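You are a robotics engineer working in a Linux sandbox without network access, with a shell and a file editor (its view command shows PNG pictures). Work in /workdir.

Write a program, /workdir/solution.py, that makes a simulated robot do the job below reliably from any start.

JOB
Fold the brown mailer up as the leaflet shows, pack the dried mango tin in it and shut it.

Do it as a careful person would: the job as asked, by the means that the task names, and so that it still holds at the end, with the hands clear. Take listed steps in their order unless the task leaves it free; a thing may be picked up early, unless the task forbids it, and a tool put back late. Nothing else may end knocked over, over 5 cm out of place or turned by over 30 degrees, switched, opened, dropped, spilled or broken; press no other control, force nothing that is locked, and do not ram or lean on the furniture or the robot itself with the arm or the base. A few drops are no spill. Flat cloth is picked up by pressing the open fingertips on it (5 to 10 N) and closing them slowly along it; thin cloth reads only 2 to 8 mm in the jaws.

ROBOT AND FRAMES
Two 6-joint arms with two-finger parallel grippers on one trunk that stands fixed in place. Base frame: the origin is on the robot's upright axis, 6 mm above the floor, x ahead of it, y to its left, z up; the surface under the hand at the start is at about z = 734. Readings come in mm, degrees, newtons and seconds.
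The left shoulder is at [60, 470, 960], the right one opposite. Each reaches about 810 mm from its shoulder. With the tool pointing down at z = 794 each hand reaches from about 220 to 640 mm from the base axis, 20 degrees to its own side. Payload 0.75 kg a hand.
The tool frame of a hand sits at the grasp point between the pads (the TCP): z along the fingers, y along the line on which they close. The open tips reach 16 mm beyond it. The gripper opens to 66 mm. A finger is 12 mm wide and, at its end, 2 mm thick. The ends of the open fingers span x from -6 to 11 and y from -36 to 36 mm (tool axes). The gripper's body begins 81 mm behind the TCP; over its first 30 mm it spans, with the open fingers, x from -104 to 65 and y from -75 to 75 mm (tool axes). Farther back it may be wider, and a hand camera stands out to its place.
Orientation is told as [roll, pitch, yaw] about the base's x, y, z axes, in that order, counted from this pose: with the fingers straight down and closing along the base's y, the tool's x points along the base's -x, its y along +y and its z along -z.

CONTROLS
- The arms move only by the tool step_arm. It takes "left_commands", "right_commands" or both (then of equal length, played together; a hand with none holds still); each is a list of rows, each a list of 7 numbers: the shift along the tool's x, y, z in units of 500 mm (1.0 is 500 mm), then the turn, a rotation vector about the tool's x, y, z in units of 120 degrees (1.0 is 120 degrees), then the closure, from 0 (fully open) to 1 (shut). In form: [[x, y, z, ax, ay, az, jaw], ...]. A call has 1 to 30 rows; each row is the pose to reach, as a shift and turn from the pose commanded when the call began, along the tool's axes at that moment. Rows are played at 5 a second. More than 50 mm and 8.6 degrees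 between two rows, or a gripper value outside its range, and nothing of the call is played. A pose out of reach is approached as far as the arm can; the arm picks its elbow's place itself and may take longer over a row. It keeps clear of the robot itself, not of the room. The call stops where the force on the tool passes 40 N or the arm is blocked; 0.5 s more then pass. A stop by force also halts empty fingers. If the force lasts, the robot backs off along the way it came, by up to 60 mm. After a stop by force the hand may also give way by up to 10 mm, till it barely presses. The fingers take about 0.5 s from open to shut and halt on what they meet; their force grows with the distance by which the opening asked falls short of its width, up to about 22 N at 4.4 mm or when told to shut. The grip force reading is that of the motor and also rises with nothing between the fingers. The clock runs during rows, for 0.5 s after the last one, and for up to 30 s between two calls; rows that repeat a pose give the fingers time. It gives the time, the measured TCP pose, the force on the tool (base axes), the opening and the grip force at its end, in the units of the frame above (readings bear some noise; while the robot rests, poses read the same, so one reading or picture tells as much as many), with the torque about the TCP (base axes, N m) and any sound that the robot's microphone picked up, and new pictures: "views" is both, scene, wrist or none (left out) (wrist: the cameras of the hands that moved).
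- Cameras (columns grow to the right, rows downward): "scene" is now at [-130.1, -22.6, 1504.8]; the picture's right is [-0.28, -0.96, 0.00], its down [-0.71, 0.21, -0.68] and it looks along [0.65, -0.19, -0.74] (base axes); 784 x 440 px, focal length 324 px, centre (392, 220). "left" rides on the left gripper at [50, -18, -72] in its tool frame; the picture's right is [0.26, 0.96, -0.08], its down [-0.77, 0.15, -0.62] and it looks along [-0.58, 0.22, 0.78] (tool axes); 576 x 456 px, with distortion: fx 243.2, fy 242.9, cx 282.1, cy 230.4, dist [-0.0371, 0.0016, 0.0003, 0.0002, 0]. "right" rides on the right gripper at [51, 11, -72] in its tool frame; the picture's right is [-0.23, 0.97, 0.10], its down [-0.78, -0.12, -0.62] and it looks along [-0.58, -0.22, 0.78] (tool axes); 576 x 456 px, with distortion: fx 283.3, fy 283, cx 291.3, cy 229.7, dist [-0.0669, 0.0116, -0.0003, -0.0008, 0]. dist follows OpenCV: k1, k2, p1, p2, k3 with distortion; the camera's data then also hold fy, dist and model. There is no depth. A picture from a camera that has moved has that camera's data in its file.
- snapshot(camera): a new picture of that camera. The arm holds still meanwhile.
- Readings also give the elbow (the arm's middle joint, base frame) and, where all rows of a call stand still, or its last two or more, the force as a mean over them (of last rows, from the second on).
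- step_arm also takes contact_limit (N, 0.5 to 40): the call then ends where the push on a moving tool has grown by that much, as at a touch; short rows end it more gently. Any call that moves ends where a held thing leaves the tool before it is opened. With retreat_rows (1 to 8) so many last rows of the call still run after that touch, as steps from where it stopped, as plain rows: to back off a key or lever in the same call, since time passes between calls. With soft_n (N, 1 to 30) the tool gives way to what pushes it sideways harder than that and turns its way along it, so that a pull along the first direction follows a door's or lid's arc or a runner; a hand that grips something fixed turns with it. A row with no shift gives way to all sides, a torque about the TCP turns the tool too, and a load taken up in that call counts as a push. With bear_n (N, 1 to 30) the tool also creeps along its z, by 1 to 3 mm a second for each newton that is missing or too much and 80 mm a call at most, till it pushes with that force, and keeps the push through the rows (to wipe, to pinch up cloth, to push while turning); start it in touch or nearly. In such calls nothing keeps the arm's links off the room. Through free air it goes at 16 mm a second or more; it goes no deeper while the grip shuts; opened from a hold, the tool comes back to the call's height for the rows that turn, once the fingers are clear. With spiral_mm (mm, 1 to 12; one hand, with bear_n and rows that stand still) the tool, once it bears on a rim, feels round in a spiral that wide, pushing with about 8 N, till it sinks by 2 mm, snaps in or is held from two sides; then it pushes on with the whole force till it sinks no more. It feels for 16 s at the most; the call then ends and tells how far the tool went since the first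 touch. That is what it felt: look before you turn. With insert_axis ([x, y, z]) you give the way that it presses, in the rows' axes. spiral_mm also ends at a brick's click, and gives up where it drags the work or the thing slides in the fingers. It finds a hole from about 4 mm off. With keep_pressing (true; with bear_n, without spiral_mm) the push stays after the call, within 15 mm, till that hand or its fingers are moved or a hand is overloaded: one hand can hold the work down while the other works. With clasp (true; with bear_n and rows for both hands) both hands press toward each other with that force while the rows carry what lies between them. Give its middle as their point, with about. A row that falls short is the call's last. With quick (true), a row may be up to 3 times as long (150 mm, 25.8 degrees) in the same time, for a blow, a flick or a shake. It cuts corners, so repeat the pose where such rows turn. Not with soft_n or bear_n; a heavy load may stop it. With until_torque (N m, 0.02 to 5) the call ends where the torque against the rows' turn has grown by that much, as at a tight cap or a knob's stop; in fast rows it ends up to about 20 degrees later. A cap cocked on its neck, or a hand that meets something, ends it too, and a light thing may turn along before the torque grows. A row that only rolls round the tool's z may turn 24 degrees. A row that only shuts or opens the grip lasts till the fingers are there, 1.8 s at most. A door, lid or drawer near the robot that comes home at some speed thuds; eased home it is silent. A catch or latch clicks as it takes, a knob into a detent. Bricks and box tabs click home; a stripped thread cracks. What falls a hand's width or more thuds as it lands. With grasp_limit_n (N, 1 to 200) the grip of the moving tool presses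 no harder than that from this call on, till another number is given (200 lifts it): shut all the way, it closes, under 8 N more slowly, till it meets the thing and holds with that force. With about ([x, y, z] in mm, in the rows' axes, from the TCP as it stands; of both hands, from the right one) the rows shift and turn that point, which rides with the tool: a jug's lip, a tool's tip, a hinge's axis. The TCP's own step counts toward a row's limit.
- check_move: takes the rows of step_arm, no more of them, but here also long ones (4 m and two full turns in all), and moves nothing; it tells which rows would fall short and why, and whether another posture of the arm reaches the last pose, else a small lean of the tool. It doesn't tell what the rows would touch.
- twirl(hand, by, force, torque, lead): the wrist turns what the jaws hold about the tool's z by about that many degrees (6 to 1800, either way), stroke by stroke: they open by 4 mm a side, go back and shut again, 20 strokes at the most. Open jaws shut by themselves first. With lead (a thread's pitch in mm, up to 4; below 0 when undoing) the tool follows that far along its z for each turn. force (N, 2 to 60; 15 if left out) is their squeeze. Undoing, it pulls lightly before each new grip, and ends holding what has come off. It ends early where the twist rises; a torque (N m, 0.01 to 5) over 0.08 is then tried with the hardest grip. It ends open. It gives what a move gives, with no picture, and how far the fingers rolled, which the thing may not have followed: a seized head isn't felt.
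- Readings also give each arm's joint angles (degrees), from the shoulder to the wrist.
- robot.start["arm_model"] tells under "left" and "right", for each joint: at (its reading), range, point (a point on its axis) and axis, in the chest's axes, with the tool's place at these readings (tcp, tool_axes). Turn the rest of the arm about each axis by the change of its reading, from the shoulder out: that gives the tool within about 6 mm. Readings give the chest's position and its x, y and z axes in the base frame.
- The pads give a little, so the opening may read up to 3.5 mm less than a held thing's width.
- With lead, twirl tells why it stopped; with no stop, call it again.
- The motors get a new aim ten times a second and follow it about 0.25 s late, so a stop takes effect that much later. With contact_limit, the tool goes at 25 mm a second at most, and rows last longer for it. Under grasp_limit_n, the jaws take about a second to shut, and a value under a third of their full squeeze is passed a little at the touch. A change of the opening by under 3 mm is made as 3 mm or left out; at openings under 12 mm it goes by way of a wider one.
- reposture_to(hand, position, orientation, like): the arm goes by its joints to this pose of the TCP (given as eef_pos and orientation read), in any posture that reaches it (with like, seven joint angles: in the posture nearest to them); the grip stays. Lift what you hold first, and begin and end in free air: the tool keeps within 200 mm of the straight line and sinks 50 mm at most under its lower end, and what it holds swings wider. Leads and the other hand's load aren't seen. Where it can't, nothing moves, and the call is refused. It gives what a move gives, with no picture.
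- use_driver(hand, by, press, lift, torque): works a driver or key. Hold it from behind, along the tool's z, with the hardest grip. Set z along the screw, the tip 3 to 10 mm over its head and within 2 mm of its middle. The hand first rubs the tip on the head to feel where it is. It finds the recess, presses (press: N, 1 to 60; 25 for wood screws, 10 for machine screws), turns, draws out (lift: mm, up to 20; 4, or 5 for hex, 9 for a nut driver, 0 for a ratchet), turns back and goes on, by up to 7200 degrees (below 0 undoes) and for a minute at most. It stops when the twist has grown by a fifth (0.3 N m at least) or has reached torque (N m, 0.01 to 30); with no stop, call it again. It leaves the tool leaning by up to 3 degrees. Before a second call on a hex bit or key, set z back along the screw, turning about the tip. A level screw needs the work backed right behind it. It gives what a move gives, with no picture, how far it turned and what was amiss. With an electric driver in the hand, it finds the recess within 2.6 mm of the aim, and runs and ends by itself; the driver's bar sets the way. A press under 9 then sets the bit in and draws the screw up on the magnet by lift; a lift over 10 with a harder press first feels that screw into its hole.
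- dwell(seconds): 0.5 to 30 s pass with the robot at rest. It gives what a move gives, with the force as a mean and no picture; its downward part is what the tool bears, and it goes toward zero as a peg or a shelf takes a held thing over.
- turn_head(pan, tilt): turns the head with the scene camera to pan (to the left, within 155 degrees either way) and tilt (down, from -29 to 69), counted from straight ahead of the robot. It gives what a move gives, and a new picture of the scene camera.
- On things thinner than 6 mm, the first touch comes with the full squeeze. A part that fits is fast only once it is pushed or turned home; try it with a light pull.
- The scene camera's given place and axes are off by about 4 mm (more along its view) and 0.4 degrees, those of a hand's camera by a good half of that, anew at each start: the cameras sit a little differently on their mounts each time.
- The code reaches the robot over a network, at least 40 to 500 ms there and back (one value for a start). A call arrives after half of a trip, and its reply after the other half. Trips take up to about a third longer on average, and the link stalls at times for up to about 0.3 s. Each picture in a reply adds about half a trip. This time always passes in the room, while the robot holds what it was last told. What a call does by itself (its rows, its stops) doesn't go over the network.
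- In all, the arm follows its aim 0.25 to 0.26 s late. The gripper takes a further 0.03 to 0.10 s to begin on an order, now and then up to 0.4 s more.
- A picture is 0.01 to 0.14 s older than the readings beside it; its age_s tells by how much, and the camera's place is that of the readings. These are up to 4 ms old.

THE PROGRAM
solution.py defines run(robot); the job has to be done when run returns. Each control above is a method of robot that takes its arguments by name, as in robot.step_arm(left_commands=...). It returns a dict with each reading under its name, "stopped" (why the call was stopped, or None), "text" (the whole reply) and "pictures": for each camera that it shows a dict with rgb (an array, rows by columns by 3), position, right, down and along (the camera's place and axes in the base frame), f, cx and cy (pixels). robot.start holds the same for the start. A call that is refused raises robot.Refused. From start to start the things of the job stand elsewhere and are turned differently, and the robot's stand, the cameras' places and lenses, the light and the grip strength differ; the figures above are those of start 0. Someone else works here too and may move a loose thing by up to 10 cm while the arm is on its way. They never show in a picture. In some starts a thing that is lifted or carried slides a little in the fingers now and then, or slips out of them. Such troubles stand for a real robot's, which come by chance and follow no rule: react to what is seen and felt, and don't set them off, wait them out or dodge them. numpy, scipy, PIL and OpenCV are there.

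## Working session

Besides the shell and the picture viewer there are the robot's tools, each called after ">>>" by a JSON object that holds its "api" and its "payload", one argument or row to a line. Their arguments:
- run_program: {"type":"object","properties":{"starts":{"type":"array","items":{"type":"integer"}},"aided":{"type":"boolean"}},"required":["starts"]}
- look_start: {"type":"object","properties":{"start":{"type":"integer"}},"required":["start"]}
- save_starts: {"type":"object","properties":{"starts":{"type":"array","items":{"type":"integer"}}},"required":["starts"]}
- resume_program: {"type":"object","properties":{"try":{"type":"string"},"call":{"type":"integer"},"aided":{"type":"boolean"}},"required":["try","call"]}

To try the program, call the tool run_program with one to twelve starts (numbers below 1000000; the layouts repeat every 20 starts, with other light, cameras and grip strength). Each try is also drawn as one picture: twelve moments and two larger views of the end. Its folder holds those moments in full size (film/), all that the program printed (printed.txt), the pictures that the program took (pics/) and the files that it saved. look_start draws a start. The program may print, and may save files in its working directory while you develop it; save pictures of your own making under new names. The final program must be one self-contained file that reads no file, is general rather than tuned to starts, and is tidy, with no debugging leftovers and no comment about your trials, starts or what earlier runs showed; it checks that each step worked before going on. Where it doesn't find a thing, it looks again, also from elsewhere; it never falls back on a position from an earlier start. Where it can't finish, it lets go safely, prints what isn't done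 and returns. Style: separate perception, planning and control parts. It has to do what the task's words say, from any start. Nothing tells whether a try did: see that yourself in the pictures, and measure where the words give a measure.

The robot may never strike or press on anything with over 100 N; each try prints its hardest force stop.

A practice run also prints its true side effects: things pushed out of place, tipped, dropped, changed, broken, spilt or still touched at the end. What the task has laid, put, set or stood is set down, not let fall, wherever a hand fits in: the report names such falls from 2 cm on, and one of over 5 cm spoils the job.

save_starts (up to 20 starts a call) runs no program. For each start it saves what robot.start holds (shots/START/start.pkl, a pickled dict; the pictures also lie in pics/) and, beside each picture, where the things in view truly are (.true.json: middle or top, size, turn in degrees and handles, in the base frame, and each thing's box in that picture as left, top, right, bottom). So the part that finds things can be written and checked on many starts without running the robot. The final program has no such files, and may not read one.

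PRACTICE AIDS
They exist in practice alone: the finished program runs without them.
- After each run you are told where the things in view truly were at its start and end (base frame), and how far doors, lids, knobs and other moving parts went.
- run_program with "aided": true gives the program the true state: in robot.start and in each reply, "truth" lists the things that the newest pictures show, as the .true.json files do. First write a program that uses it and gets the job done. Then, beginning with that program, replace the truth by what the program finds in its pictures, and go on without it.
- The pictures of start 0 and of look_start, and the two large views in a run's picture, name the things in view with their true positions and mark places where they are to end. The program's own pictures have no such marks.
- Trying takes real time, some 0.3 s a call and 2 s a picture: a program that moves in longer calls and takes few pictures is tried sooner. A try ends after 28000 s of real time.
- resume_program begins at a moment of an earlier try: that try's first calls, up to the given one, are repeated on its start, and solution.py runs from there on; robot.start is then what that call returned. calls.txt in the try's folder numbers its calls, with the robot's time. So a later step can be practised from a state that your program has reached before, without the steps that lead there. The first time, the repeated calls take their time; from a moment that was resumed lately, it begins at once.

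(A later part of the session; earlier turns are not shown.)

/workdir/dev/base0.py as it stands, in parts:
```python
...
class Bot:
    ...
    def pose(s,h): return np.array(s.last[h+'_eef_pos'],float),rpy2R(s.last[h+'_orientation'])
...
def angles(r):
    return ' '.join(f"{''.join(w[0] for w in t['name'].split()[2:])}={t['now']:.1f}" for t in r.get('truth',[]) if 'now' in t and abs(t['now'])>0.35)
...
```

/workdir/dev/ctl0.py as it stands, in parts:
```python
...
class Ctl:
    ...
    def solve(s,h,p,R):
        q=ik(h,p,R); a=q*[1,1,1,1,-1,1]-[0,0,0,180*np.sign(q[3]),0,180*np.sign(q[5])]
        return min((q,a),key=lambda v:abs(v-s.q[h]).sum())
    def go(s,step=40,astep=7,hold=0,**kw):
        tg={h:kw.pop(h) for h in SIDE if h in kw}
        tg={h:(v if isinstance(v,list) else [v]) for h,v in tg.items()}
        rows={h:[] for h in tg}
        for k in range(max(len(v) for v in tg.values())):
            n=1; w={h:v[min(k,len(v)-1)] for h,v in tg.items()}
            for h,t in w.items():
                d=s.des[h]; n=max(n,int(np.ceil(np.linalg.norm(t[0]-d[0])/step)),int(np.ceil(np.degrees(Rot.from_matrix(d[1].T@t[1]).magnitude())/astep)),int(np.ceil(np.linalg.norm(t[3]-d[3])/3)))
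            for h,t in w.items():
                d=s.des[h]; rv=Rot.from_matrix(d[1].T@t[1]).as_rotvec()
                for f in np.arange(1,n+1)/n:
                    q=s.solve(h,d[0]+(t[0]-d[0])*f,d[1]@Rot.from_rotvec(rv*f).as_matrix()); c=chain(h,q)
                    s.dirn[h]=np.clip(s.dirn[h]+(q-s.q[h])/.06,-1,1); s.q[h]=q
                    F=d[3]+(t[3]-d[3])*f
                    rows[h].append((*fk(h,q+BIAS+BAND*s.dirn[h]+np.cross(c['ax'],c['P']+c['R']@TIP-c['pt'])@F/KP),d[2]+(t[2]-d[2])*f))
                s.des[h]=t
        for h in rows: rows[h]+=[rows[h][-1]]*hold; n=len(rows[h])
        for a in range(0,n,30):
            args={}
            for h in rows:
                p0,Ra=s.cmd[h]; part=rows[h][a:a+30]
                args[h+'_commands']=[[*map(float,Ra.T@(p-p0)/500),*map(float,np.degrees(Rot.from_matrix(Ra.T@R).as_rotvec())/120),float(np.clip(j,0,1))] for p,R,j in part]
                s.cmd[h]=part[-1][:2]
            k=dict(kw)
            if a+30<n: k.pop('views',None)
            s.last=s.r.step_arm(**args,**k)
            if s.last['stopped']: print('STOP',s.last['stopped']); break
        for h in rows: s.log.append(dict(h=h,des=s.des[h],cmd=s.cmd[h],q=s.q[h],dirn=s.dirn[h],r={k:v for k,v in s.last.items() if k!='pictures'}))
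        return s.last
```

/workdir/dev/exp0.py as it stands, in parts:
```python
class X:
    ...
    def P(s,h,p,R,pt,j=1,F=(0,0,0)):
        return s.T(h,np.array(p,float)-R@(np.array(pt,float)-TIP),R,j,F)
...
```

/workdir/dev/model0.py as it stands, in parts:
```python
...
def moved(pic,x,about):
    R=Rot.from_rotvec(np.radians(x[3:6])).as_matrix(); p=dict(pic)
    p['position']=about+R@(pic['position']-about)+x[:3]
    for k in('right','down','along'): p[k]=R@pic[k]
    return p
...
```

View /tmp/m.png

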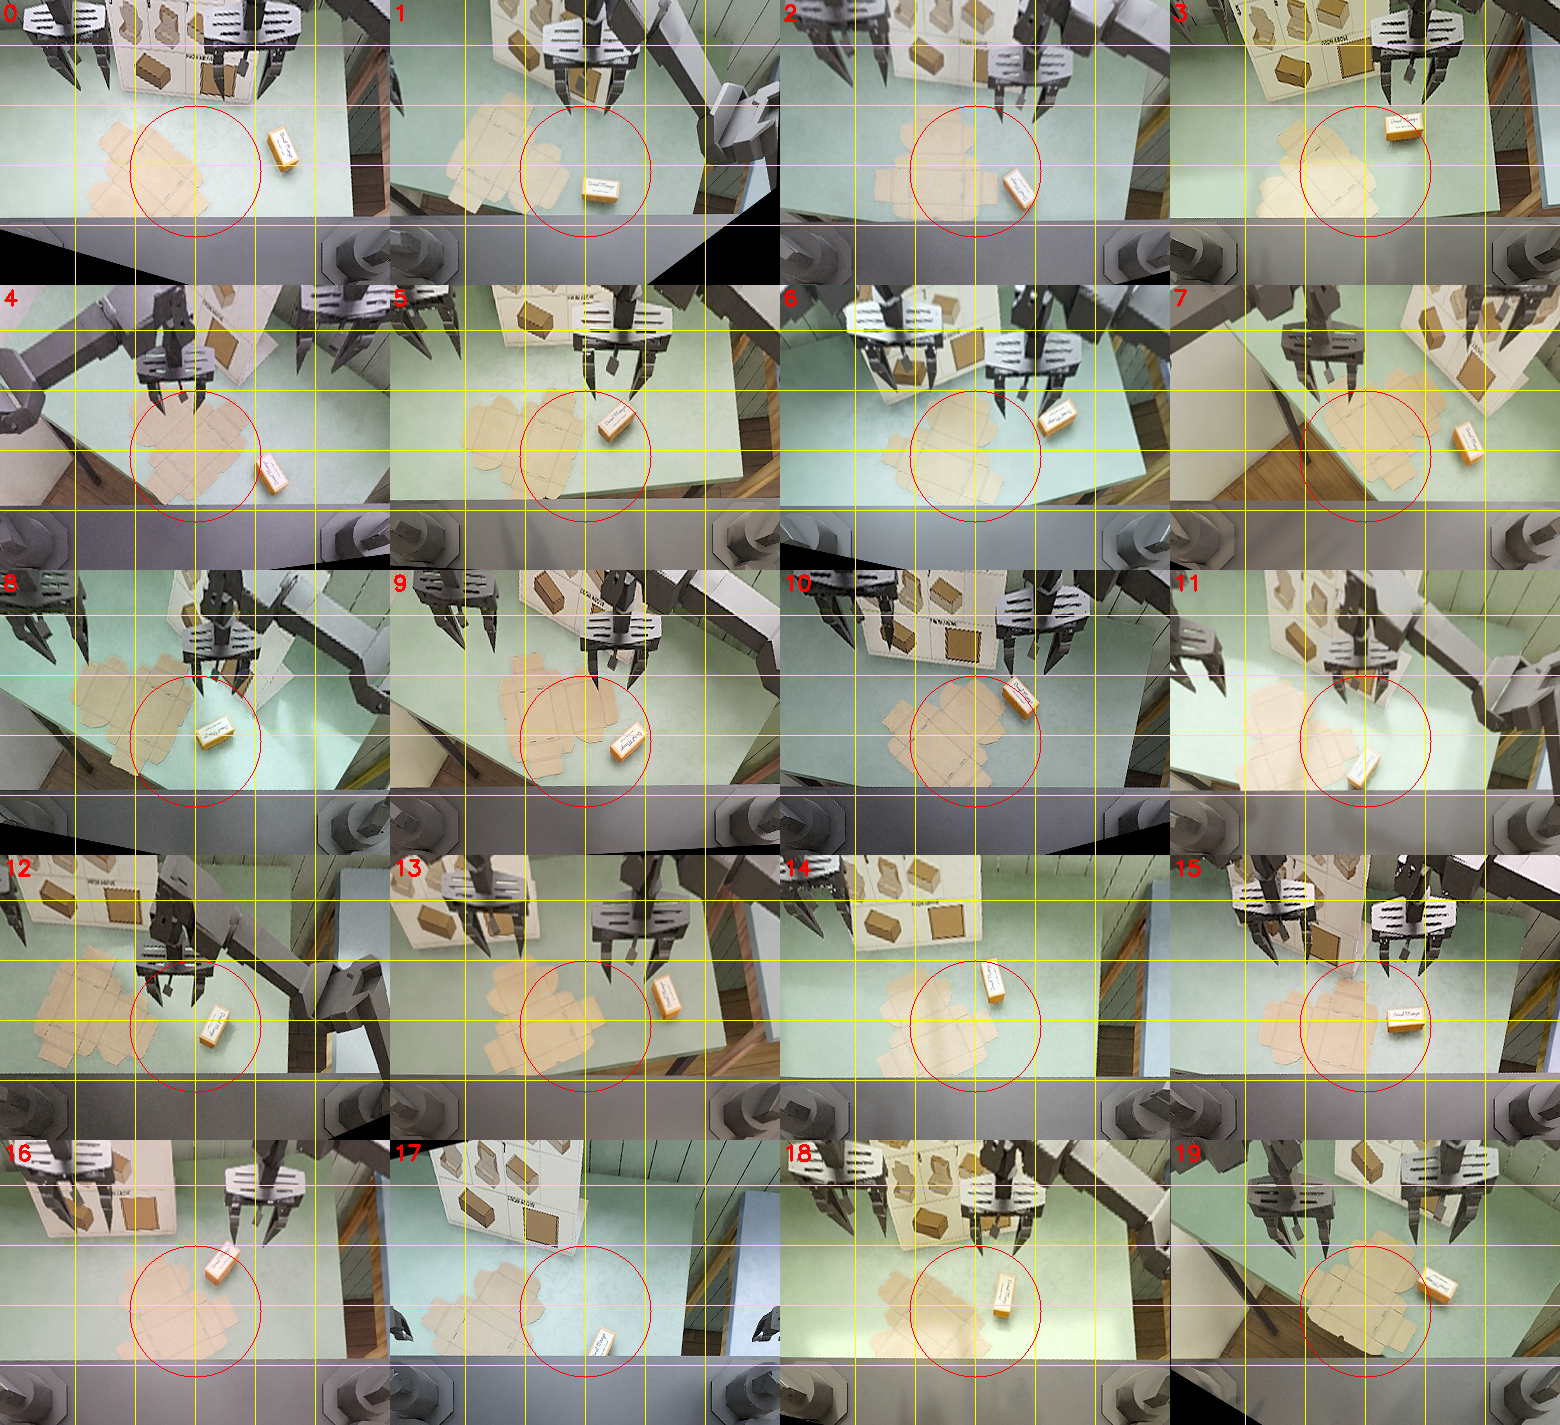

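```bash
mkdir -p /workdir/src && cd /workdir/src
cat > 10_base.py <<'E'
"""Fold the mailer, pack the tin and shut the lid.  Units: mm, degrees, newtons.

Parts: models (mailer, arm), perception, planning, control, and the job itself.
"""
from collections import namedtuple
from itertools import product

import cv2
import numpy as np
from scipy.spatial.transform import Rotation

X, Y, Z = np.eye(3)
RAD = np.pi / 180
norm = np.linalg.norm


def sin(angle):
    return np.sin(np.radians(angle))


def cos(angle):
    return np.cos(np.radians(angle))


def atan2(y, x):
    return np.degrees(np.arctan2(y, x))


def acos(value):
    return np.degrees(np.arccos(np.clip(value, -1, 1)))


def wrap(angle, period=360):
    return (angle + period / 2) % period - period / 2


def unit(vector):
    return vector / np.maximum(norm(vector, axis=-1, keepdims=True), 1e-9)


def dot(a, b):
    return (a * b).sum(-1)


def turn(vector):
    """Rotation matrices of rotation vectors."""
    vector = np.asarray(vector, float)
    return Rotation.from_rotvec(vector.reshape(-1, 3) * RAD).as_matrix().reshape(vector.shape + (3,))


def about(axis, angle):
    return turn(np.multiply.outer(angle, axis))


def turn_between(first, second):
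    return Rotation.from_matrix(second @ first.T).as_rotvec() / RAD


def apply(matrix, vector):
    return (matrix @ np.asarray(vector, float)[..., None])[..., 0]


def grid(*axes):
    return np.stack(np.meshgrid(*axes, indexing='ij'), -1).reshape(-1, len(axes)).astype(float)


class Setback(Exception):
    """A step did not go as planned; it may be tried again."""


E
cat > 20_mailer.py <<'E'
# ======================================================================================
# Model of the mailer.  Its frame: origin on the table under the middle of the floor,
# u along the front wall, v toward the lid.  Side -1 is at negative u, side +1 opposite.
# ======================================================================================
CARD = 3.0
Panel = namedtuple('Panel', 'parent pivot out outline')


def rectangle(u0, u1, v0, v1):
    return [(u0, v0), (u1, v0), (u1, v1), (u0, v1)]


def mirrored(outline, su=1, sv=1):
    return [(su * u, sv * v) for u, v in outline[::su * sv]]


def cut_pattern():
    """The panels of the flat blank, each with its crease and its outline, parents first."""
    notch = [(0.1, -98.5), (5.5, -100), (9.5, -104), (11, -109.5), (87.4, -109.5), (87.4, -56.5)]
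    tuck = [(75.6, 219), (74.4, 245), (72.3, 252.5), (68.2, 258), (62.7, 261.9), (54, 265.2)]
    ear = [(87.4, 59.7), (133, 59.7), (136.9, 63.5), (136.9, 92), (112, 105.5), (87.4, 107.5)]
    wing = [(79.5, 112.7), (88, 115.5), (98, 123), (106, 132), (113, 143), (120.3, 158), (120.3, 196),
            (79.5, 211.5)]
    inner = [(200, 18.5), (203, 21), (203, 38.5), (200, 41), (200, 50.8), (150.7, 53.7)]
    rows = [('floor', None, 0, Y, rectangle(-90.7, 90.7, -56.5, 56.5)),
            ('front', 'floor', 56.5, -Y, notch + mirrored(notch, -1)),
            ('back', 'floor', 56.5, Y, rectangle(-87.4, 87.4, 56.5, 109.5)),
            ('lid', 'back', 109.5, Y, rectangle(-79.5, 79.5, 109.5, 219)),
            ('tuck', 'lid', 219, Y, tuck + mirrored(tuck, -1))]
    for s in (-1, 1):
        rows += [(('front ear', s), 'front', 87.4, s * X, mirrored(ear, s, -1)),
                 (('back ear', s), 'back', 87.4, s * X, mirrored(ear, s)),
                 (('wing', s), 'lid', 79.5, s * X, mirrored(wing, s)),
                 (('outer', s), 'floor', 90.7, s * X, mirrored(rectangle(90.7, 143.8, -57.8, 57.8), s)),
                 (('top', s), ('outer', s), 143.8, s * X, mirrored(rectangle(143.8, 150.7, -53.9, 53.9), s)),
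                 (('inner', s), ('top', s), 150.7, s * X, mirrored(mirrored(inner, 1, -1) + inner, s))]
    index = {row[0]: k for k, row in enumerate(rows)}
    return index, [Panel(index.get(parent), out * reach + Z * CARD / 2, out, np.array(outline, float))
                   for _, parent, reach, out, outline in rows]


PANEL, PANELS = cut_pattern()
N_MAILER = 3 + len(PANELS)
SHEET_ORIGIN, SHEET_SCALE = np.array([-220, -130]), 4


def draw_sheet():
    sheet = np.full((420 * SHEET_SCALE, 440 * SHEET_SCALE), 255, np.uint8)
    for k, panel in enumerate(PANELS):
        cv2.fillPoly(sheet, [np.int32(np.round((panel.outline - SHEET_ORIGIN) * SHEET_SCALE))], k)
    return sheet


SHEET = draw_sheet()


def panel_at(points):
    """Which panel lies at these places of the flat blank (255: none)."""
    cell = np.clip((points[..., :2] - SHEET_ORIGIN) * SHEET_SCALE + .5, 0, np.array(SHEET.shape[::-1]) - 1)
    return SHEET[cell[..., 1].astype(int), cell[..., 0].astype(int)]


def sample_edges(spacing=5):
    """Points along all outlines: their panel, their place on the blank and their outward normal."""
    rows = []
    for k, panel in enumerate(PANELS):
        for a, b in zip(panel.outline, np.roll(panel.outline, -1, 0)):
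            count, (du, dv) = int(norm(b - a) / spacing), unit(b - a)
            rows += [(k, *(a + (b - a) * (i + .5) / count), CARD / 2, dv, -du, 0) for i in range(count)]
    rows = np.array(rows)
    return rows[:, 0].astype(int), rows[:, 1:4], rows[:, 4:]


def sample_faces(spacing=12):
    points = grid(np.arange(-198, 199, spacing), np.arange(-106, 265, spacing), [CARD / 2])
    points = points[panel_at(points) < 255]
    return panel_at(points).astype(int), points


def lineage():
    """[i, k] tells whether the crease of panel k moves panel i."""
    moved = np.eye(len(PANELS), dtype=bool)
    for k, panel in enumerate(PANELS[1:], 1):
        moved[k] |= moved[panel.parent]
    return moved


EDGE_PANEL, EDGE_POINT, EDGE_NORMAL = sample_edges()
FACE_PANEL, FACE_POINT = sample_faces()
MOVED_BY = lineage()
PIVOTS = np.array([panel.pivot for panel in PANELS])
AXES = np.cross([panel.out for panel in PANELS], Z)


def crease(name):
    """Where a crease's angle is kept in a mailer's state."""
    return 3 + PANEL[name]


class Mailer:
    """The mailer in one state: x, y, table height, yaw, then the angles of all creases."""

    def __init__(self, state):
        self.state = state = np.array(state[:N_MAILER], float)
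        self.origin, self.yaw = state[:3], state[3]
        bends = turn(AXES * state[3:, None])
        self.R, self.t = np.empty_like(bends), np.empty_like(PIVOTS)
        self.R[0], self.t[0] = about(Z, self.yaw), self.origin
        for k, panel in enumerate(PANELS[1:], 1):
            self.R[k] = self.R[panel.parent] @ bends[k]
            self.t[k] = self.t[panel.parent] + (self.R[panel.parent] - self.R[k]) @ panel.pivot
        self.axes = self.R[0]

    def __getitem__(self, name):
        return self.state[crease(name)]

    def bent(self, angles):
        state = self.state.copy()
        for name, angle in angles.items():
            state[crease(name)] = angle
        return Mailer(state)

    def placed(self, x, y, yaw):
        return Mailer(np.r_[x, y, self.state[2], yaw, self.state[4:]])

    def locate(self, panels, points):
        """Where places of the flat blank are now."""
        return apply(self.R[panels], points) + self.t[panels]

    def world(self, points):
        return np.asarray(points, float) @ self.axes.T + self.origin

    def local(self, points):
        return (points - self.origin) @ self.axes

    def surface(self):
        return np.vstack([self.locate(FACE_PANEL, FACE_POINT), self.locate(EDGE_PANEL, EDGE_POINT)[::2]])

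    def cast(self, eye, rays):
        """The distance and the panel of the first card that each ray meets."""
        starts = np.einsum('kji,kj->ki', self.R, eye - self.t)[:, None]
        ways = rays @ self.R
        depth = (CARD / 2 - starts[..., 2]) / np.where(abs(ways[..., 2]) < 1e-6, 1e-6, ways[..., 2])
        hit = panel_at(starts + depth[..., None] * ways) == np.arange(len(PANELS))[:, None]
        depth = np.where(hit & (depth > 0), depth, np.inf)
        return depth.min(0), depth.argmin(0)


E
cat > 30_arm.py <<'E'
# ======================================================================================
# Model of the arms
# ======================================================================================
HANDS = ('left', 'right')
OTHER = {'left': 'right', 'right': 'left'}
SIDE = {'left': 1, 'right': -1}
SHOULDER = {hand: np.array([60.1, 470 * SIDE[hand], 959.9]) for hand in HANDS}
UPPER_ARM, FOREARM, HAND_LENGTH = np.array([60., 0, 300]), 300., 199.7
JOINT_LOW, JOINT_HIGH = np.array([-175, -104, 2, -175, -105, -175]), np.array([175, 70, 178, 175, 126, 175])
TIP = np.array([2., 0, 15])
OPEN = 66.
DECK = np.array([[[-300, -600, 840], [155, 600, 895]]], float)

Pose = namedtuple('Pose', 'p R gap push', defaults=(0., np.zeros(3)))
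Pose.__doc__ = 'A hand: the point between its fingertips, its axes, its opening, the force it exerts.'


class Chain:
    """The links of one arm at the joint angles q."""

    def __init__(self, hand, q):
        s = -SIDE[hand]
        steps = turn([s * q[0] * Z, q[1] * Y, q[2] * Y, s * q[3] * Z, q[4] * Y, s * q[5] * Z])
        frames = [steps[0]]
        for step in steps[1:]:
            frames.append(frames[-1] @ step)
        self.upper, self.fore, self.R = frames[1], frames[2], frames[5]
        self.elbow = SHOULDER[hand] + self.upper @ UPPER_ARM
        self.wrist = self.elbow + self.fore[:, 2] * FOREARM
        self.tcp = self.wrist + self.R[:, 2] * HAND_LENGTH
        self.tip = self.tcp + self.R @ TIP
        self.axes = apply(np.array(frames), [s * Z, Y, Y, s * Z, Y, s * Z])
        joints = np.array([SHOULDER[hand]] * 2 + [self.elbow] + [self.wrist] * 3)
        self.levers = np.cross(self.axes, self.tip - joints)


def solve_joints(hand, tip, R):
    """Joint angles for fingertip poses, and how far each is from the end of the arm's reach."""
    s, upper, crank = -SIDE[hand], norm(UPPER_ARM), atan2(UPPER_ARM[0], UPPER_ARM[2])
    wrist = tip - R @ (TIP + Z * HAND_LENGTH) - SHOULDER[hand]
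    span = norm(wrist, axis=-1)
    waist, slope = atan2(wrist[..., 1], wrist[..., 0]), acos(wrist[..., 2] / span)
    near = acos((upper ** 2 + span ** 2 - FOREARM ** 2) / (2 * upper * span))
    far = acos((FOREARM ** 2 + span ** 2 - upper ** 2) / (2 * FOREARM * span))
    W = np.swapaxes(about(Z, waist) @ about(Y, slope + far), -1, -2) @ R
    q = [s * waist, slope - near - crank, near + far + crank, s * atan2(W[..., 1, 2], W[..., 0, 2]),
         acos(W[..., 2, 2]), s * atan2(W[..., 2, 1], -W[..., 2, 0])]
    return np.stack(q, -1), upper + FOREARM - span


def flipped_wrist(q):
    return wrap(q * [1, 1, 1, 1, -1, 1] + [0, 0, 0, 180, 0, 180])


def hand_boxes(hand, gap):
    """Boxes round a hand, as low and high corners from its fingertips: fingers first, camera last."""
    slices = [(-8, 8, 9, -16, 0), (-15, 12, 16, -32, -16), (-22, 18, 22, -50, -32), (-30, 26, 25, -96, -50)]
    boxes = [[(x0, min(s * gap / 2, s * (gap / 2 + thick)), z0), (x1, max(s * gap / 2, s * (gap / 2 + thick)), z1)]
             for x0, x1, thick, z0, z1 in slices for s in (-1, 1)]
    eye = -15 * SIDE[hand]
    boxes += [[(-26, -76, -128), (24, 76, -94)], [(-44, -22, -165), (22, 22, -96)],
              [(-32, -32, -250), (30, 32, -160)], [(-108, -23, -158), (-44, 23, -102)],
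              [(24, eye - 20, -118), (66, eye + 20, -82)]]
    return np.array(boxes, float)


def hand_points(hand, gap):
    """Points on the outside of a hand, from its fingertips: 32 on the fingers, then the body."""
    rings = [(-5, 5, 2, 0), (-13, 10, 11, -22), (-21, 17, 22, -47), (-30, 26, 25, -73)]
    fingers = [(x, s * (gap / 2 + y), z)
               for x0, x1, thick, z in rings for s in (-1, 1) for x in (x0, x1) for y in (0, thick)]
    body = [grid(*(np.linspace(a, b, int((b - a) / 30) + 2) for a, b in zip(*box)))
            for box in hand_boxes(hand, gap)[8:]]
    return np.vstack([fingers] + body)


def box_distance(points, boxes):
    """The distance from each point to the nearest box; below zero inside."""
    beyond = np.maximum(boxes[:, 0] - points[..., None, :], points[..., None, :] - boxes[:, 1])
    return (norm(np.maximum(beyond, 0), axis=-1) + np.minimum(beyond.max(-1), 0)).min(-1)


def box_hides(eye, points, boxes):
    """Whether any box lies between the eye and each point."""
    way = (points - eye)[:, None, None] + 1e-9
    cuts = (boxes - eye) / way
    return (np.maximum(cuts.min(2).max(-1), 0) < np.minimum(cuts.max(2).min(-1), 1)).any(1)


E
cat > 60_control.py <<'E'
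# ======================================================================================
# Control
# ======================================================================================
JOINT_STIFFNESS = np.array([60, 275, 275, 78, 110, 10.4]) * 1000 * RAD
JOINT_SAG = np.array([0, -.38, .15, .15, -.2, 0])
JOINT_FRICTION = np.array([.08, .85, .33, .2, .2, .2])
ROWS_PER_CALL = 30


def tool_axes(orientation):
    return Rotation.from_euler('xyz', orientation, degrees=True).as_matrix() * [-1, 1, -1]


def read_joints(reply, hand):
    return np.delete(np.array(reply[hand + '_joint angles'], float), 2)


def blend(a, b, share):
    return Pose(a.p + (b.p - a.p) * share, turn(turn_between(a.R, b.R) * share) @ a.R,
                a.gap + (b.gap - a.gap) * share, a.push + (b.push - a.push) * share)


class Drive:
    """Turns the wanted joint angles of one soft arm into the rows that bring it there."""

    def __init__(self, hand, reply):
        self.hand, self.gap = hand, float(reply[hand + '_width'])
        self.anchor(reply)

    def anchor(self, reply):
        self.q, self.sense, self.push = read_joints(reply, self.hand), np.zeros(6), np.zeros(3)
        self.sent = np.array(reply[self.hand + '_eef_pos'], float), tool_axes(reply[self.hand + '_orientation'])

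    def rows(self, steps):
        """Each joint is told to go farther by its sag, its friction and its share of the push."""
        (p, R), rows = self.sent, []
        for q, self.gap, self.push in steps:
            self.q, self.sense = q, np.clip(self.sense + (q - self.q) / .06, -1, 1)
            load = Chain(self.hand, q).levers @ self.push / JOINT_STIFFNESS
            aim = Chain(self.hand, q + JOINT_SAG + JOINT_FRICTION * self.sense + load)
            self.sent = aim.tcp, aim.R
            rows.append(np.r_[(aim.tcp - p) @ R / 500, turn_between(R, aim.R) @ R / 120,
                              np.clip(1 - self.gap / OPEN, 0, 1)].tolist())
        return rows


class Arms:
    """Moves the true fingertips, as the belief places them."""

    def __init__(self, robot, belief):
        self.robot, self.belief, self.reply = robot, belief, robot.start
        self.drives = {hand: Drive(hand, robot.start) for hand in HANDS}

    def aim(self, hand):
        drive = self.drives[hand]
        return Pose(*self.belief.true_pose(hand, drive.q), drive.gap, drive.push)

    def actual(self, hand):
        return Pose(*self.belief.true_pose(hand, read_joints(self.reply, hand)), self.reply[hand + '_width'])

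    def joints(self, hand, pose, near=None):
        """The joint readings at which the hand truly has this pose."""
        p, R = pose.p, pose.R
        for _ in range(3):
            q, spare = solve_joints(hand, p, R)
            if near is not None:
                q = min(q, flipped_wrist(q), key=lambda option: abs(option - near).sum())
            error = self.belief.arm_error(hand, q)
            p, R = pose.p - error[:3], turn(-error[3:]) @ pose.R
        if spare < 0:
            raise Setback(f'out of reach of the {hand} arm')
        return q

    def move(self, paths, stride=30, twist=7, **options):
        """Go through poses on straight lines, the hands in step; stride and twist are per row."""
        poses = {hand: self.aim(hand) for hand in paths}
        joints = {hand: self.drives[hand].q for hand in paths}
        steps = {hand: [] for hand in paths}
        for k in range(max(map(len, paths.values()))):
            legs = {hand: (poses[hand], path[min(k, len(path) - 1)]) for hand, path in paths.items()}
            count = 1 + int(max(max(norm(b.p - a.p) / stride, norm(turn_between(a.R, b.R)) / twist,
                                    norm(b.push - a.push) / 4, abs(b.gap - a.gap) / 20)
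                                for a, b in legs.values()))
            for (hand, (a, b)), i in product(legs.items(), range(count)):
                poses[hand] = pose = blend(a, b, (i + 1) / count)
                joints[hand] = self.joints(hand, pose, joints[hand])
                steps[hand].append((joints[hand], pose.gap, pose.push))
        self.play(steps, **options)

    def swing(self, routes, **options):
        """Go through free air by the joints; a route lists joint angles with openings."""
        steps = {hand: [] for hand in routes}
        for hand, route in routes.items():
            q, gap = self.drives[hand].q, self.drives[hand].gap
            for goal, goal_gap in route:
                links = [Chain(hand, q + (goal - q) * share) for share in np.linspace(0, 1, 9)]
                count = 1 + int(8 * max(max(norm(b.tcp - a.tcp) / 32, norm(turn_between(a.R, b.R)) / 6.5,
                                            abs(goal - q).max() / 120) for a, b in zip(links, links[1:])))
                steps[hand] += [(q + (goal - q) * share, gap + (goal_gap - gap) * share, np.zeros(3))
                                for share in np.arange(1, count + 1) / count]
                q, gap = goal, goal_gap
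        self.play(steps, **options)

    def play(self, steps, pause=0, views=None, **options):
        length = max(map(len, steps.values())) + pause
        steps = {hand: rows + rows[-1:] * (length - len(rows)) for hand, rows in steps.items()}
        for first in range(0, length, ROWS_PER_CALL):
            for hand, rows in steps.items():
                options[hand + '_commands'] = self.drives[hand].rows(rows[first:first + ROWS_PER_CALL])
            if views and first + ROWS_PER_CALL >= length:
                options['views'] = views
            self.reply = self.robot.step_arm(**options)
            if self.reply['stopped']:
                for hand in steps:
                    self.drives[hand].anchor(self.reply)
                raise Setback(f"the move was stopped: {self.reply['stopped']}")


E
cd ..; grep -rh -i "STOP" runs/*/printed.txt | cut -c1-330 | sort | uniq | head -8; python3 - <<'E'
import pickle,glob
seen=0
for f in sorted(glob.glob('/workdir/runs/*/log.pkl')):
    try: L=pickle.load(open(f,'rb'))
    except Exception as e: continue
    for l in L:
        r=l.get('r') if isinstance(l,dict) else None
        if r and r.get('stopped') and seen<2:
            print(f, [x for x in r['text'].split('\n') if not x.startswith(('left_','right_','chest','head'))]); seen+=1; break
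E
head -c 600 runs/017_start5/calls.txt
```

```text
STOP stopped in row 10 (left hand): the force on the tool passed its limit at 40 N (the readings are from after the stop) (hand on the other arm); the commanded pose is now the measured one
STOP stopped in row 13 (left hand): the force on the tool changed by as much as was asked; the commanded pose now lies on the row's line, as far along as the tool got
STOP stopped in row 13 (left hand): the force on the tool passed its limit at 44 N (the readings are from after the stop); the commanded pose is now the measured one
STOP stopped in row 13 (right hand): the force on the tool changed by as much as was asked; the commanded pose now lies on the row's line, as far along as the tool got
STOP stopped in row 14 (left hand): the arm was blocked; the commanded pose is now the measured one
STOP stopped in row 5 (left hand): the force on the tool passed its limit at 40 N (the readings are from after the stop); the commanded pose is now the measured one
dict_keys(['stopped', 'text', 'time', 'left_eef_pos', 'left_orientation', 'left_wrist_force', 'left_torque', 'left_width', 'left_grasp_force', 'left_joint angles', 'left_elbow', 'right_eef_pos', 'right_orientation', 'right_wrist_force', 'right_torque', 'right_width', 'right_grasp_force', 'right_joint angles', 'right_elbow', "lef
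stopped in row 13 (right hand): the force on the tool changed by as much as was asked; the commanded pose now lies on the row's line, as far along as the tool got
/workdir/runs/019_start5/log.pkl ['time: 120.8', "left joints allow a turn about the tool's z of: [210.0, -130.0]", 'the left wrist leant on something, up to 6 N', 'stops so far: 1, the hardest at 40 N', 'stopped in row 10 (left hand): the force on the tool passed its limit at 40 N (the readings are from after the stop) (hand on the other arm); the commanded pose is now the measured one']
/workdir/runs/022_start5/log.pkl ['time: 291.5', "left joints allow a turn about the tool's z of: [110.0, -230.0]", 'stops so far: 1, the hardest at 44 N', 'stopped in row 13 (left hand): the force on the tool passed its limit at 44 N (the readings are from after the stop); the commanded pose is now the measured one']
1 3.5 s step_arm
2 5.8 s step_arm
3 7.9 s step_arm
4 9.7 s step_arm
5 11.0 s step_arm
6 12.7 s step_arm
7 14.2 s step_arm
8 15.4 s step_arm
9 16.7 s step_arm
10 18.0 s step_arm
11 19.0 s step_arm
12 20.1 s step_arm
13 21.2 s step_arm
14 23.4 s step_arm
15 25.0 s step_arm
16 26.3 s step_arm
17 27.6 s step_arm
18 29.1 s step_arm
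19 30.1 s step_arm
20 31.8 s step_arm
21 33.9 s step_arm
22 35.2 s step_arm
23 37.3 s step_arm
24 38.9 s step_arm
25 40.2 s step_arm
26 41.5 s step_arm
27 43.0 s step_arm
28 44.2 s step_arm
29 45.9 s step_arm
30 48.0 s step_arm
31 49.3 s step_arm
32 51.4 s step_arm
33 53
```

```bash
cd /workdir/src
cat > 40_belief.py <<'E'
# ======================================================================================
# Perception: one Gaussian belief over the mailer and the errors of arms and cameras
# ======================================================================================
FIELD_NODES = grid([220, 400, 580], [-100, 80, 260, 440], [740, 920, 1100])
N_TOOL = 15 + 3 * len(FIELD_NODES) + 6


def error_basis(hand, q):
    """How the true fingertip pose differs from the read one: a known part, and a matrix for the unknowns."""
    chain = Chain(hand, q)
    by_joint = np.hstack([chain.levers * RAD, chain.axes]).T
    shift = np.eye(6)[:, :3]
    by_stand = np.hstack([np.cross(np.eye(3), chain.tip - SHOULDER[hand]) * RAD, np.eye(3)]).T
    by_length = shift @ np.stack([chain.upper[:, 2], chain.fore[:, 2], chain.R[:, 2]], 1)
    field = unit(np.exp(-(norm(chain.tip * [1, SIDE[hand], 1] - FIELD_NODES, axis=1) / 200) ** 2))
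    basis = np.hstack([by_joint * [.4, .15, .15, 1.6, 1.6, 2.5], by_stand * .15, by_length * 2, shift * 3,
                       np.kron(shift, field) * 2.8, np.diag([.9, .9, .9, .3, .3, .3])])
    wrist_load = -np.cross(chain.axes[4], chain.R @ [-.059, 0, .76])[2]
    return -.45 * wrist_load * by_joint[:, 4], basis


class Belief:
    def __init__(self):
        sizes = [('mailer', N_MAILER), ('scene', 6)] + [(hand, N_TOOL) for hand in HANDS]
        sizes += [((hand, 'mount'), 6) for hand in HANDS]
        ends = np.cumsum([size for _, size in sizes])
        self.part = {name: np.arange(end - size, end) for (name, size), end in zip(sizes, ends)}
        self.x, self.P = np.zeros(ends[-1]), np.eye(ends[-1])
        self.last_tip = {hand: np.zeros(3) for hand in HANDS}

    @property
    def mailer(self):
        return Mailer(self.x)

    def doubt(self, name):
        return np.sqrt(self.P[crease(name), crease(name)])

    def reset(self, index, value, spread):
        self.x[index] = value
        self.P[index, :] = self.P[:, index] = 0
        self.P[index, index] = np.square(spread)

    def expect(self, angles, spread):
        """These creases have been worked on and should now stand about so."""
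        self.reset([crease(name) for name in angles], list(angles.values()), spread)

    def loosen(self, shift, yaw):
        """The mailer may have slid by about this much."""
        self.P[[0, 1, 3], [0, 1, 3]] += np.square([shift, shift, yaw])

    def arm_error(self, hand, q):
        known, basis = error_basis(hand, q)
        return known + basis @ self.x[self.part[hand]]

    def true_pose(self, hand, q):
        chain, error = Chain(hand, q), self.arm_error(hand, q)
        return chain.tip + error[:3], turn(error[3:]) @ chain.R

    def arrive(self, hand, q):
        """The part of an arm's error that holds only nearby fades as the hand travels."""
        tip, local = Chain(hand, q).tip, self.part[hand][-6:]
        kept = .9 * np.exp(-.5 * (norm(tip - self.last_tip[hand]) / 60) ** 2)
        self.last_tip[hand] = tip
        self.x[local] *= kept
        self.P[local, :] *= kept
        self.P[:, local] *= kept
        self.P[local, local] += 1 - kept ** 2

    def camera_error(self, name, position, q):
        """The shift and turn of a camera as a known part plus a matrix times x, and the point of turning."""
        matrix = np.zeros((6, len(self.x)))
        if name == 'scene':
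            matrix[:, self.part[name]] = np.diag([5, 5, 5, .45, .45, .45])
            return np.zeros(6), matrix, position
        chain = Chain(name, q)
        known, matrix[:, self.part[name]] = error_basis(name, q)
        lever = np.cross(chain.R.T, chain.tip - position).T * RAD
        matrix[:, self.part[name, 'mount']] = np.block([[chain.R * 2.6, lever * .25], [0 * chain.R, chain.R * .25]])
        return known, matrix, chain.tip

    def absorb(self, H, information, pull):
        """Take in a measurement of H @ x, given by its information matrix and the pull of its residuals."""
        PH = self.P @ H.T
        gain = PH @ np.linalg.inv(np.eye(len(H)) + information @ H @ PH)
        self.x += gain @ pull
        self.P -= gain @ information @ PH.T
        self.P = (self.P + self.P.T) / 2

    def touch(self, hand, q, height):
        """The fingertips are known to be this high over the table."""
        self.arrive(hand, q)
        H = np.zeros((1, len(self.x)))
        H[0, 2], H[0, self.part[hand]] = -1, error_basis(hand, q)[1][2]
        miss = height - (self.true_pose(hand, q)[0][2] - self.x[2])
        self.absorb(H, np.eye(1), np.array([miss]))


def sample(image, pixels):
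    pixels = np.clip(pixels, -9, 9999).astype(np.float32).reshape((-1,) + pixels.shape[-2:])
    return cv2.remap(image, pixels[..., 0], pixels[..., 1], cv2.INTER_LINEAR, borderMode=cv2.BORDER_REPLICATE)


def slopes(image, blur):
    image = cv2.GaussianBlur(image, (0, 0), blur)
    return np.dstack([cv2.Sobel(image, -1, 1, 0), cv2.Sobel(image, -1, 0, 1)]) / 8


class View:
    """One picture, its camera as the belief corrects it, and what of the robot may be in the way."""

    def __init__(self, name, reply, belief):
        self.name, self.data = name, reply['pictures'][name]
        self.rgb = self.data['rgb'].astype(np.float32)
        self.size = np.array(self.rgb.shape[1::-1])
        self.white = np.percentile(self.rgb[::4, ::4, :2].mean(2), 97)
        logs = np.log(self.rgb + .15 * self.white)
        self.redness, self.lightness = logs[..., 0] - logs[..., 1], logs[..., :2].mean(2)
        joints = {hand: read_joints(reply, hand) for hand in HANDS}
        self.known, self.matrix, self.pivot = belief.camera_error(name, np.array(self.data['position']),
                                                                  joints.get(name))
        self.correct(self.known + self.matrix @ belief.x)
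        self.solids = [(np.zeros(3), np.eye(3), DECK)]
        for hand, q in joints.items():
            boxes, chain = hand_boxes(hand, reply[hand + '_width']), Chain(hand, q)
            boxes = boxes[:8] if hand == name else boxes + [[-3], [3]]
            self.solids.append((*belief.true_pose(hand, q), boxes))
            if hand != name:
                self.solids.append((chain.elbow, chain.fore, np.array([[[-35, -45, -30], [35, 45, 300]]])))

    def correct(self, error):
        R = turn(error[3:])
        self.eye = self.pivot + R @ (self.data['position'] - self.pivot) + error[:3]
        self.axes = R @ np.stack([self.data[key] for key in ('right', 'down', 'along')], 1)

    def project(self, points):
        data, local = self.data, (points - self.eye) @ self.axes
        depth = np.maximum(local[..., 2], .5 * norm(local[..., :2], axis=-1) + 1e-6)
        x, y = local[..., 0] / depth, local[..., 1] / depth
        k1, k2, p1, p2, k3 = data.get('dist', np.zeros(5))
        r = x * x + y * y
        swell = 1 + r * (k1 + r * (k2 + r * k3)) + 2 * (p1 * y + p2 * x)
        return np.stack([(x * swell + p2 * r) * data['f'] + data['cx'],
                         (y * swell + p1 * r) * data.get('fy', data['f']) + data['cy']], -1)

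    def inside(self, pixels):
        return ((pixels > 3) & (pixels < self.size - 4)).all(-1)

    def sees(self, points):
        seen = self.inside(self.project(points))
        for p, R, boxes in self.solids:
            seen[seen] = ~box_hides((self.eye - p) @ R, (points[seen] - p) @ R, boxes)
        return seen

    def edge_strength(self, pixels, normals, rim, blur):
        """0 to 1: a fall in redness across the mailer's rim, a change in lightness across its other edges."""
        if not hasattr(self, 'fields'):
            self.fields = {}
        if blur not in self.fields:
            self.fields[blur] = np.dstack([slopes(self.redness, blur) / -.10, slopes(self.lightness, blur) / .15])
            self.fields[blur] *= 2.5 * np.hypot(blur, 1)
        field = sample(self.fields[blur], pixels).reshape(pixels.shape[:-1] + (4,))
        slope = np.where(rim[..., None], field[..., :2], field[..., 2:])
        across = dot(slope, normals)
        across = np.where(rim, np.maximum(across, 0), abs(across))
        return np.tanh(across) * (across ** 2 / (dot(slope, slope) + 1e-6)) ** 2 * self.inside(pixels)


class Edges:
    """The edges of the mailer that one view should show."""

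    def __init__(self, view, mailer, chosen=slice(None)):
        panels = EDGE_PANEL[chosen]
        points, faces = mailer.locate(panels, EDGE_POINT[chosen]), mailer.R[panels][:, :, 2]
        outward = apply(mailer.R[panels], EDGE_NORMAL[chosen])
        along, rays = np.cross(faces, outward), unit(points - view.eye)
        aside = unit(np.cross(along, rays))
        aside *= np.sign(dot(aside, outward))[:, None]
        points = points + faces * np.sign(dot(faces, aside))[:, None] * CARD / 2
        seen = view.sees(points) & (abs(dot(along, rays)) < .95)
        panels, points, along, aside, faces = (part[seen] for part in (panels, points, along, aside, faces))
        distance = norm(points - view.eye, axis=1)
        pixel = distance[:, None] / view.data['f']
        near, behind = mailer.cast(view.eye, unit(points + aside * .5 - view.eye))
        far, _ = mailer.cast(view.eye, unit(points + aside * (2 + 2 * pixel) - view.eye))
        rim = np.isinf(near) & np.isinf(far)
        step = np.isfinite(near) & (near > distance - 5) & (abs(dot(mailer.R[behind][:, :, 2], faces)) < .9)
        keep = rim | step
        self.panels, self.points, self.rim = panels[keep], points[keep], rim[keep]
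        self.pixels = view.project(self.points)
        flow = view.project(self.points[:, None] + np.eye(3)) - self.pixels[:, None]
        self.normals = unit(np.einsum('ni,nij->nj', along[keep], flow))[:, ::-1] * [1, -1]
        self.normals *= np.sign(dot(self.normals, np.einsum('ni,nij->nj', aside[keep], flow)))[:, None]
        self.gain = apply(flow, self.normals)

    def jacobian(self, view, mailer):
        """How far each edge moves across itself, in pixels, with the mailer's state and the camera's error."""
        every = np.arange(len(PANELS))
        axes, pivots = apply(mailer.R, AXES), mailer.locate(every, PIVOTS)
        axes[0] = Z
        bends = dot(np.cross(axes, self.points[:, None] - pivots), self.gain[:, None]) * MOVED_BY[self.panels]
        return (np.hstack([self.gain, bends * RAD]),
                -np.hstack([self.gain, np.cross(self.points - view.pivot, self.gain) * RAD]))

    def search(self, view, reach):
        """For each edge, where across it the picture's three best edges within reach lie, and their strength."""
        steps = np.arange(-reach.max() - 1, reach.max() + 1.1, .5 if reach.max() < 9 else 1)
        pixels = self.pixels[:, None] + steps[:, None] * self.normals[:, None]
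        strength = view.edge_strength(pixels, self.normals[:, None], self.rim[:, None], 1.)
        a, b, c = strength[:, :-2], strength[:, 1:-1], strength[:, 2:]
        places = steps[1:-1] + (steps[1] - steps[0]) * np.clip(.5 * (a - c) / np.minimum(a - 2 * b + c, -1e-9), -1, 1)
        peaks = b * ((b >= a) & (b > c) & (b > .3) & (abs(places) <= reach[:, None]))
        best = np.argsort(-peaks, 1)[:, :3]
        return np.take_along_axis(places, best, 1), np.take_along_axis(peaks, best, 1)


class Fit:
    """Brings the mailer's state and the cameras' errors into line with the pictures of one moment."""

    def __init__(self, belief, views):
        self.belief, self.views = belief, views
        self.H = np.vstack([np.eye(len(belief.x))[:N_MAILER]] + [view.matrix for view in views])
        self.prior = self.H @ belief.x + np.concatenate([np.zeros(N_MAILER)] + [view.known for view in views])
        self.spread = self.H @ belief.P @ self.H.T
        self.y = self.prior.copy()
        self.information, self.quality = np.zeros_like(self.spread), 0.

    def arrange(self):
        for view, error in zip(self.views, self.y[N_MAILER:].reshape(-1, 6)):
            view.correct(error)
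        return Mailer(self.y)

    def slide(self, shifts, yaws, blur, views):
        """Move the mailer to the best of a grid of places."""
        mailer, moves = self.arrange(), grid(shifts, shifts, [0])
        scores = np.zeros((len(yaws), len(moves)))
        for view, (k, yaw) in product(views, enumerate(yaws)):
            edges = Edges(view, mailer.placed(*mailer.origin[:2], mailer.yaw + yaw), slice(None, None, 2))
            rim = edges.rim
            if rim.any():
                pixels = view.project(edges.points[rim] + moves[:, None])
                width = max(1., round(blur * np.median(norm(edges.gain[rim], axis=1))))
                scores[k] += (view.edge_strength(pixels, edges.normals[rim], rim[rim], width) - .15).sum(1)
        k, i = np.unravel_index(scores.argmax(), scores.shape)
        self.y[:4] += np.r_[moves[i], yaws[k]]
        return scores[k, i]

    def refine(self, scales=(1, .6, .35, .2, .1, 0, 0)):
        stiffness = np.linalg.inv(self.spread)
        for scale in scales:
            mailer, parts = self.arrange(), []
            for k, view in enumerate(self.views):
                edges = Edges(view, mailer)
                if len(edges.points):
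                    J = np.zeros((len(edges.points), len(self.y)))
                    J[:, :N_MAILER], J[:, N_MAILER + 6 * k:N_MAILER + 6 * k + 6] = edges.jacobian(view, mailer)
                    noise = np.hypot(.4, np.where(edges.rim, .4, 1.) * norm(edges.gain, axis=1))
                    slack = scale * np.minimum(np.sqrt(dot(J @ self.spread, J)), 16)
                    parts.append((J, noise, slack, edges.rim, edges.panels,
                                  *edges.search(view, 2.5 * (slack + noise) + 1)))
            if not parts:
                return
            J, noise, slack, rim, panels, places, strength = (np.concatenate(part) for part in zip(*parts))
            step, rows = np.zeros(len(self.y)), np.arange(len(J))
            for narrowing in (1.5, 1, .7, .5, .4):
                width = 1.5 * noise + narrowing * slack
                fitness = strength / (1 + ((places - (J @ step)[:, None]) / width[:, None]) ** 2) ** 2
                pick = fitness.argmax(1)
                weight = fitness[rows, pick] * np.where(rim, .25, .1) / (noise ** 2 + (.1 * slack) ** 2)
                self.information = (J.T * weight) @ J
                step = np.linalg.solve(self.information + stiffness,
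                                       (J.T * weight) @ places[rows, pick] - stiffness @ (self.y - self.prior))
            self.y += step
        found = fitness[rows, pick] > .12
        self.quality = found[rim].sum() / (rim.sum() + 5)
        self.support = {name: (found[panels == k].sum(), (panels == k).sum()) for name, k in PANEL.items()}
        self.arrange()

    def commit(self):
        pull = (self.information + np.linalg.inv(self.spread)) @ (self.y - self.prior)
        self.belief.absorb(self.H, self.information, pull)


E
cd ../dev; cat > lib.py <<'E'
# loads the sources for offline work
import glob,pickle,json,sys,os,time
for _f in sorted(glob.glob('/workdir/src/*.py')): exec(compile(open(_f).read(),_f,'exec'))
np.set_printoptions(suppress=True,precision=2,linewidth=200)
exec(open('/workdir/dev/truth.py').read())
def overlay(view,mailer,scale=1):
    im=np.clip(view.rgb[...,::-1]*230/view.white,0,255).astype('u1').copy(); e=Edges(view,mailer)
    im=cv2.resize(im,None,fx=scale,fy=scale,interpolation=cv2.INTER_CUBIC)
    for p,r in zip(e.pixels,e.rim): cv2.circle(im,tuple(np.round((p+.5)*scale-.5).astype(int)),1,(255,0,0) if r else (0,0,255),-1)
    return im if view.name=='scene' else im[::-1,::-1].copy()
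def tile(ims,cols,out='/tmp/m.png',scale=1,names=None):
    ims=[cv2.resize(i,None,fx=scale,fy=scale,interpolation=cv2.INTER_AREA) for i in ims]
    H=max(i.shape[0] for i in ims);W=max(i.shape[1] for i in ims); M=np.zeros((-(-len(ims)//cols)*H,cols*W,3),'u1')
    for k,i in enumerate(ims):
        if names: cv2.putText(i,str(names[k]),(3,14),0,.5,(0,0,255),1)
        M[k//cols*H:k//cols*H+i.shape[0],k%cols*W:k%cols*W+i.shape[1]]=i
    cv2.imwrite(out,M)
def shot(i):
    s=pickle.load(open(f'/workdir/shots/{i}/start.pkl','rb')); t=json.load(open(f'/workdir/shots/{i}/pics/000_scene.true.json'))
    s['truth']=t if isinstance(t,list) else t['things']; return s
def loadpic(f):
    p=json.load(open(f[:-4]+'.json')); p={k:(np.array(v) if isinstance(v,list) else v) for k,v in p.items()}
    p['rgb']=cv2.imread(f)[...,::-1].copy(); return p
E
cat > truth.py <<'E'
TRUE_NAME={'front wall':'front','back wall':'back','lid':'lid','tuck flap':'tuck'}
for _s,_n in((-1,'left'),(1,'right')):
    TRUE_NAME.update({f'{_n} {a}':(b,_s) for a,b in(('front ear','front ear'),('back ear','back ear'),('lid wing','wing'),('outer wall','outer'),('wall top','top'),('inner wall','inner'))})
def short(n): return n[:2] if isinstance(n,str) else {'front ear':'fe','back ear':'be'}.get(n[0],n[0][0])+'-+'[n[1]>0]
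def true_thing(r,name):
    for t in r.get('truth') or []:
        if t['name']==name: return t
def true_angles(r): return {TRUE_NAME[t['name'][13:]]:t['now'] for t in r.get('truth') or [] if 'now' in t and t['name'][13:] in TRUE_NAME}
def true_pose(r):
    t=true_thing(r,'brown mailer')
    return t and np.array([*t['centre'][:2],t['centre'][2]-1.5,t['yaw']])
def true_text(r):
    t=true_thing(r,'brown mailer'); a=true_angles(r)
    return (f"[{t['centre'][0]:.0f} {t['centre'][1]:.0f} {t['centre'][2]:.0f} y{t['yaw']:.0f} t{t['tilt']:.0f}] " if t else '')+' '.join(f'{short(n)}{a[n]:.0f}' if a[n]>0 else f'{short(n)}({a[n]:.0f})' for n in PANEL if n in a and abs(a[n])>.5)
E
cat > /tmp/a.py <<'E'
exec(open('/workdir/dev/lib.py').read())
ims=[]
for i in range(20):
    s=shot(i); b=Belief(); T=true_pose(s); t0=time.time()
    b.reset(np.arange(N_MAILER),np.r_[T+[8,-8,6,3],np.zeros(16)],[10,10,10,4]+[.3]*16)
    V=[View(n,s,b) for n in('scene','left','right')]
    f=Fit(b,V[:1]); f.refine(); f.commit(); q0=f.quality; e0=b.x[:4]-T
    f=Fit(b,V[1:]); f.refine(); f.commit()
    print(i,e0,b.x[:4]-T,np.sqrt(np.diag(b.P)[:4]),round(q0,2),round(f.quality,2),round(time.time()-t0,2))
    if i<12: ims.append(overlay(V[1],b.mailer))
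tile(ims,4,scale=.7)
E
python3 /tmp/a.py
```

```text
0 [-1.33 -4.   12.2   0.2 ] [-3.2  -3.81  6.39  0.23] [3.92 4.23 3.47 0.44] 0.85 0.88 0.19
1 [ 1.81  3.15 10.29  0.33] [-2.21  6.53  5.3   0.56] [3.89 4.39 3.86 0.42] 0.77 0.66 0.2
2 [-4.96 -7.11 13.26  0.41] [-4.43 -5.3   8.07  0.46] [4.03 4.02 3.56 0.45] 0.85 0.71 0.2
3 [ 2.6  -4.47  7.02 -0.32] [ 2.06 -1.73  4.63 -0.46] [4.2  4.45 3.53 0.45] 0.81 0.9 0.17
4 [-0.48  4.08  8.88  0.65] [1.41 1.28 9.27 0.59] [3.76 3.69 3.43 0.43] 0.8 0.71 0.21
5 [ 9.77 -0.37  8.04  0.56] [10.82 -4.1   9.46  0.49] [4.49 4.21 3.75 0.43] 0.81 0.85 0.19
6 [ 1.68 -7.84  5.08  0.61] [-0.09 -4.66  4.55  0.59] [3.8  4.41 3.38 0.44] 0.88 0.73 0.21
7 [-0.67 -6.48  5.89  0.48] [-1.29 -8.54  2.23  0.5 ] [3.52 3.82 3.42 0.41] 0.87 0.82 0.21
8 [0.85 3.29 4.03 0.3 ] [-2.63  1.25  2.44  0.36] [3.66 4.18 3.52 0.44] 0.79 0.73 0.21
9 [-2.2  -4.42 -0.97  0.63] [-6.94  0.47 -0.87  0.64] [3.39 3.76 3.26 0.39] 0.85 0.75 0.21
10 [ 0.54 -3.96  9.41  0.02] [-0.3   0.53  5.33  0.07] [3.99 4.27 3.4  0.44] 0.82 0.75 0.19
11 [-0.51 -5.14 13.68  0.75] [-3.23 -5.62  4.29  1.01] [4.33 4.69 3.61 0.46] 0.81 0.53 0.18
12 [-4.07 -1.38 13.03 -0.66] [ 0.96 -0.7   8.03 -0.73] [3.9  4.08 3.7  0.42] 0.85 0.8 0.19
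13 [ 0.1  -3.04 11.46 -0.19] [-0.54 -3.85  7.92 -0.15] [3.65 3.76 3.36 0.44] 0.85 0.79 0.22
14 [-1.91 -2.9   7.99 -0.2 ] [-2.02  2.11  5.21 -0.16] [4.66 4.58 4.02 0.47] 0.84 0.75 0.14
15 [-3.75  1.59  4.84 -0.18] [-3.43 -4.98  3.24 -0.43] [4.2  4.16 3.48 0.46] 0.85 0.79 0.18
16 [-0.42 -1.03 13.23  0.12] [3.02 3.19 4.48 0.02] [4.26 4.18 3.42 0.46] 0.84 0.81 0.17
17 [ 1.54 -1.26 11.81 -0.07] [ 1.64  0.09  7.36 -0.08] [4.24 4.46 4.53 0.44] 0.83 0.86 0.13
18 [ 3.39 -7.01  7.67 -0.36] [ 3.56 -2.39  6.26 -0.26] [4.12 4.55 3.47 0.47] 0.87 0.9 0.17
19 [ 0.87 -3.32  7.84  0.37] [ 0.87 -2.84  4.42  0.33] [3.59 3.75 3.39 0.43] 0.64 0.59 0.23
```

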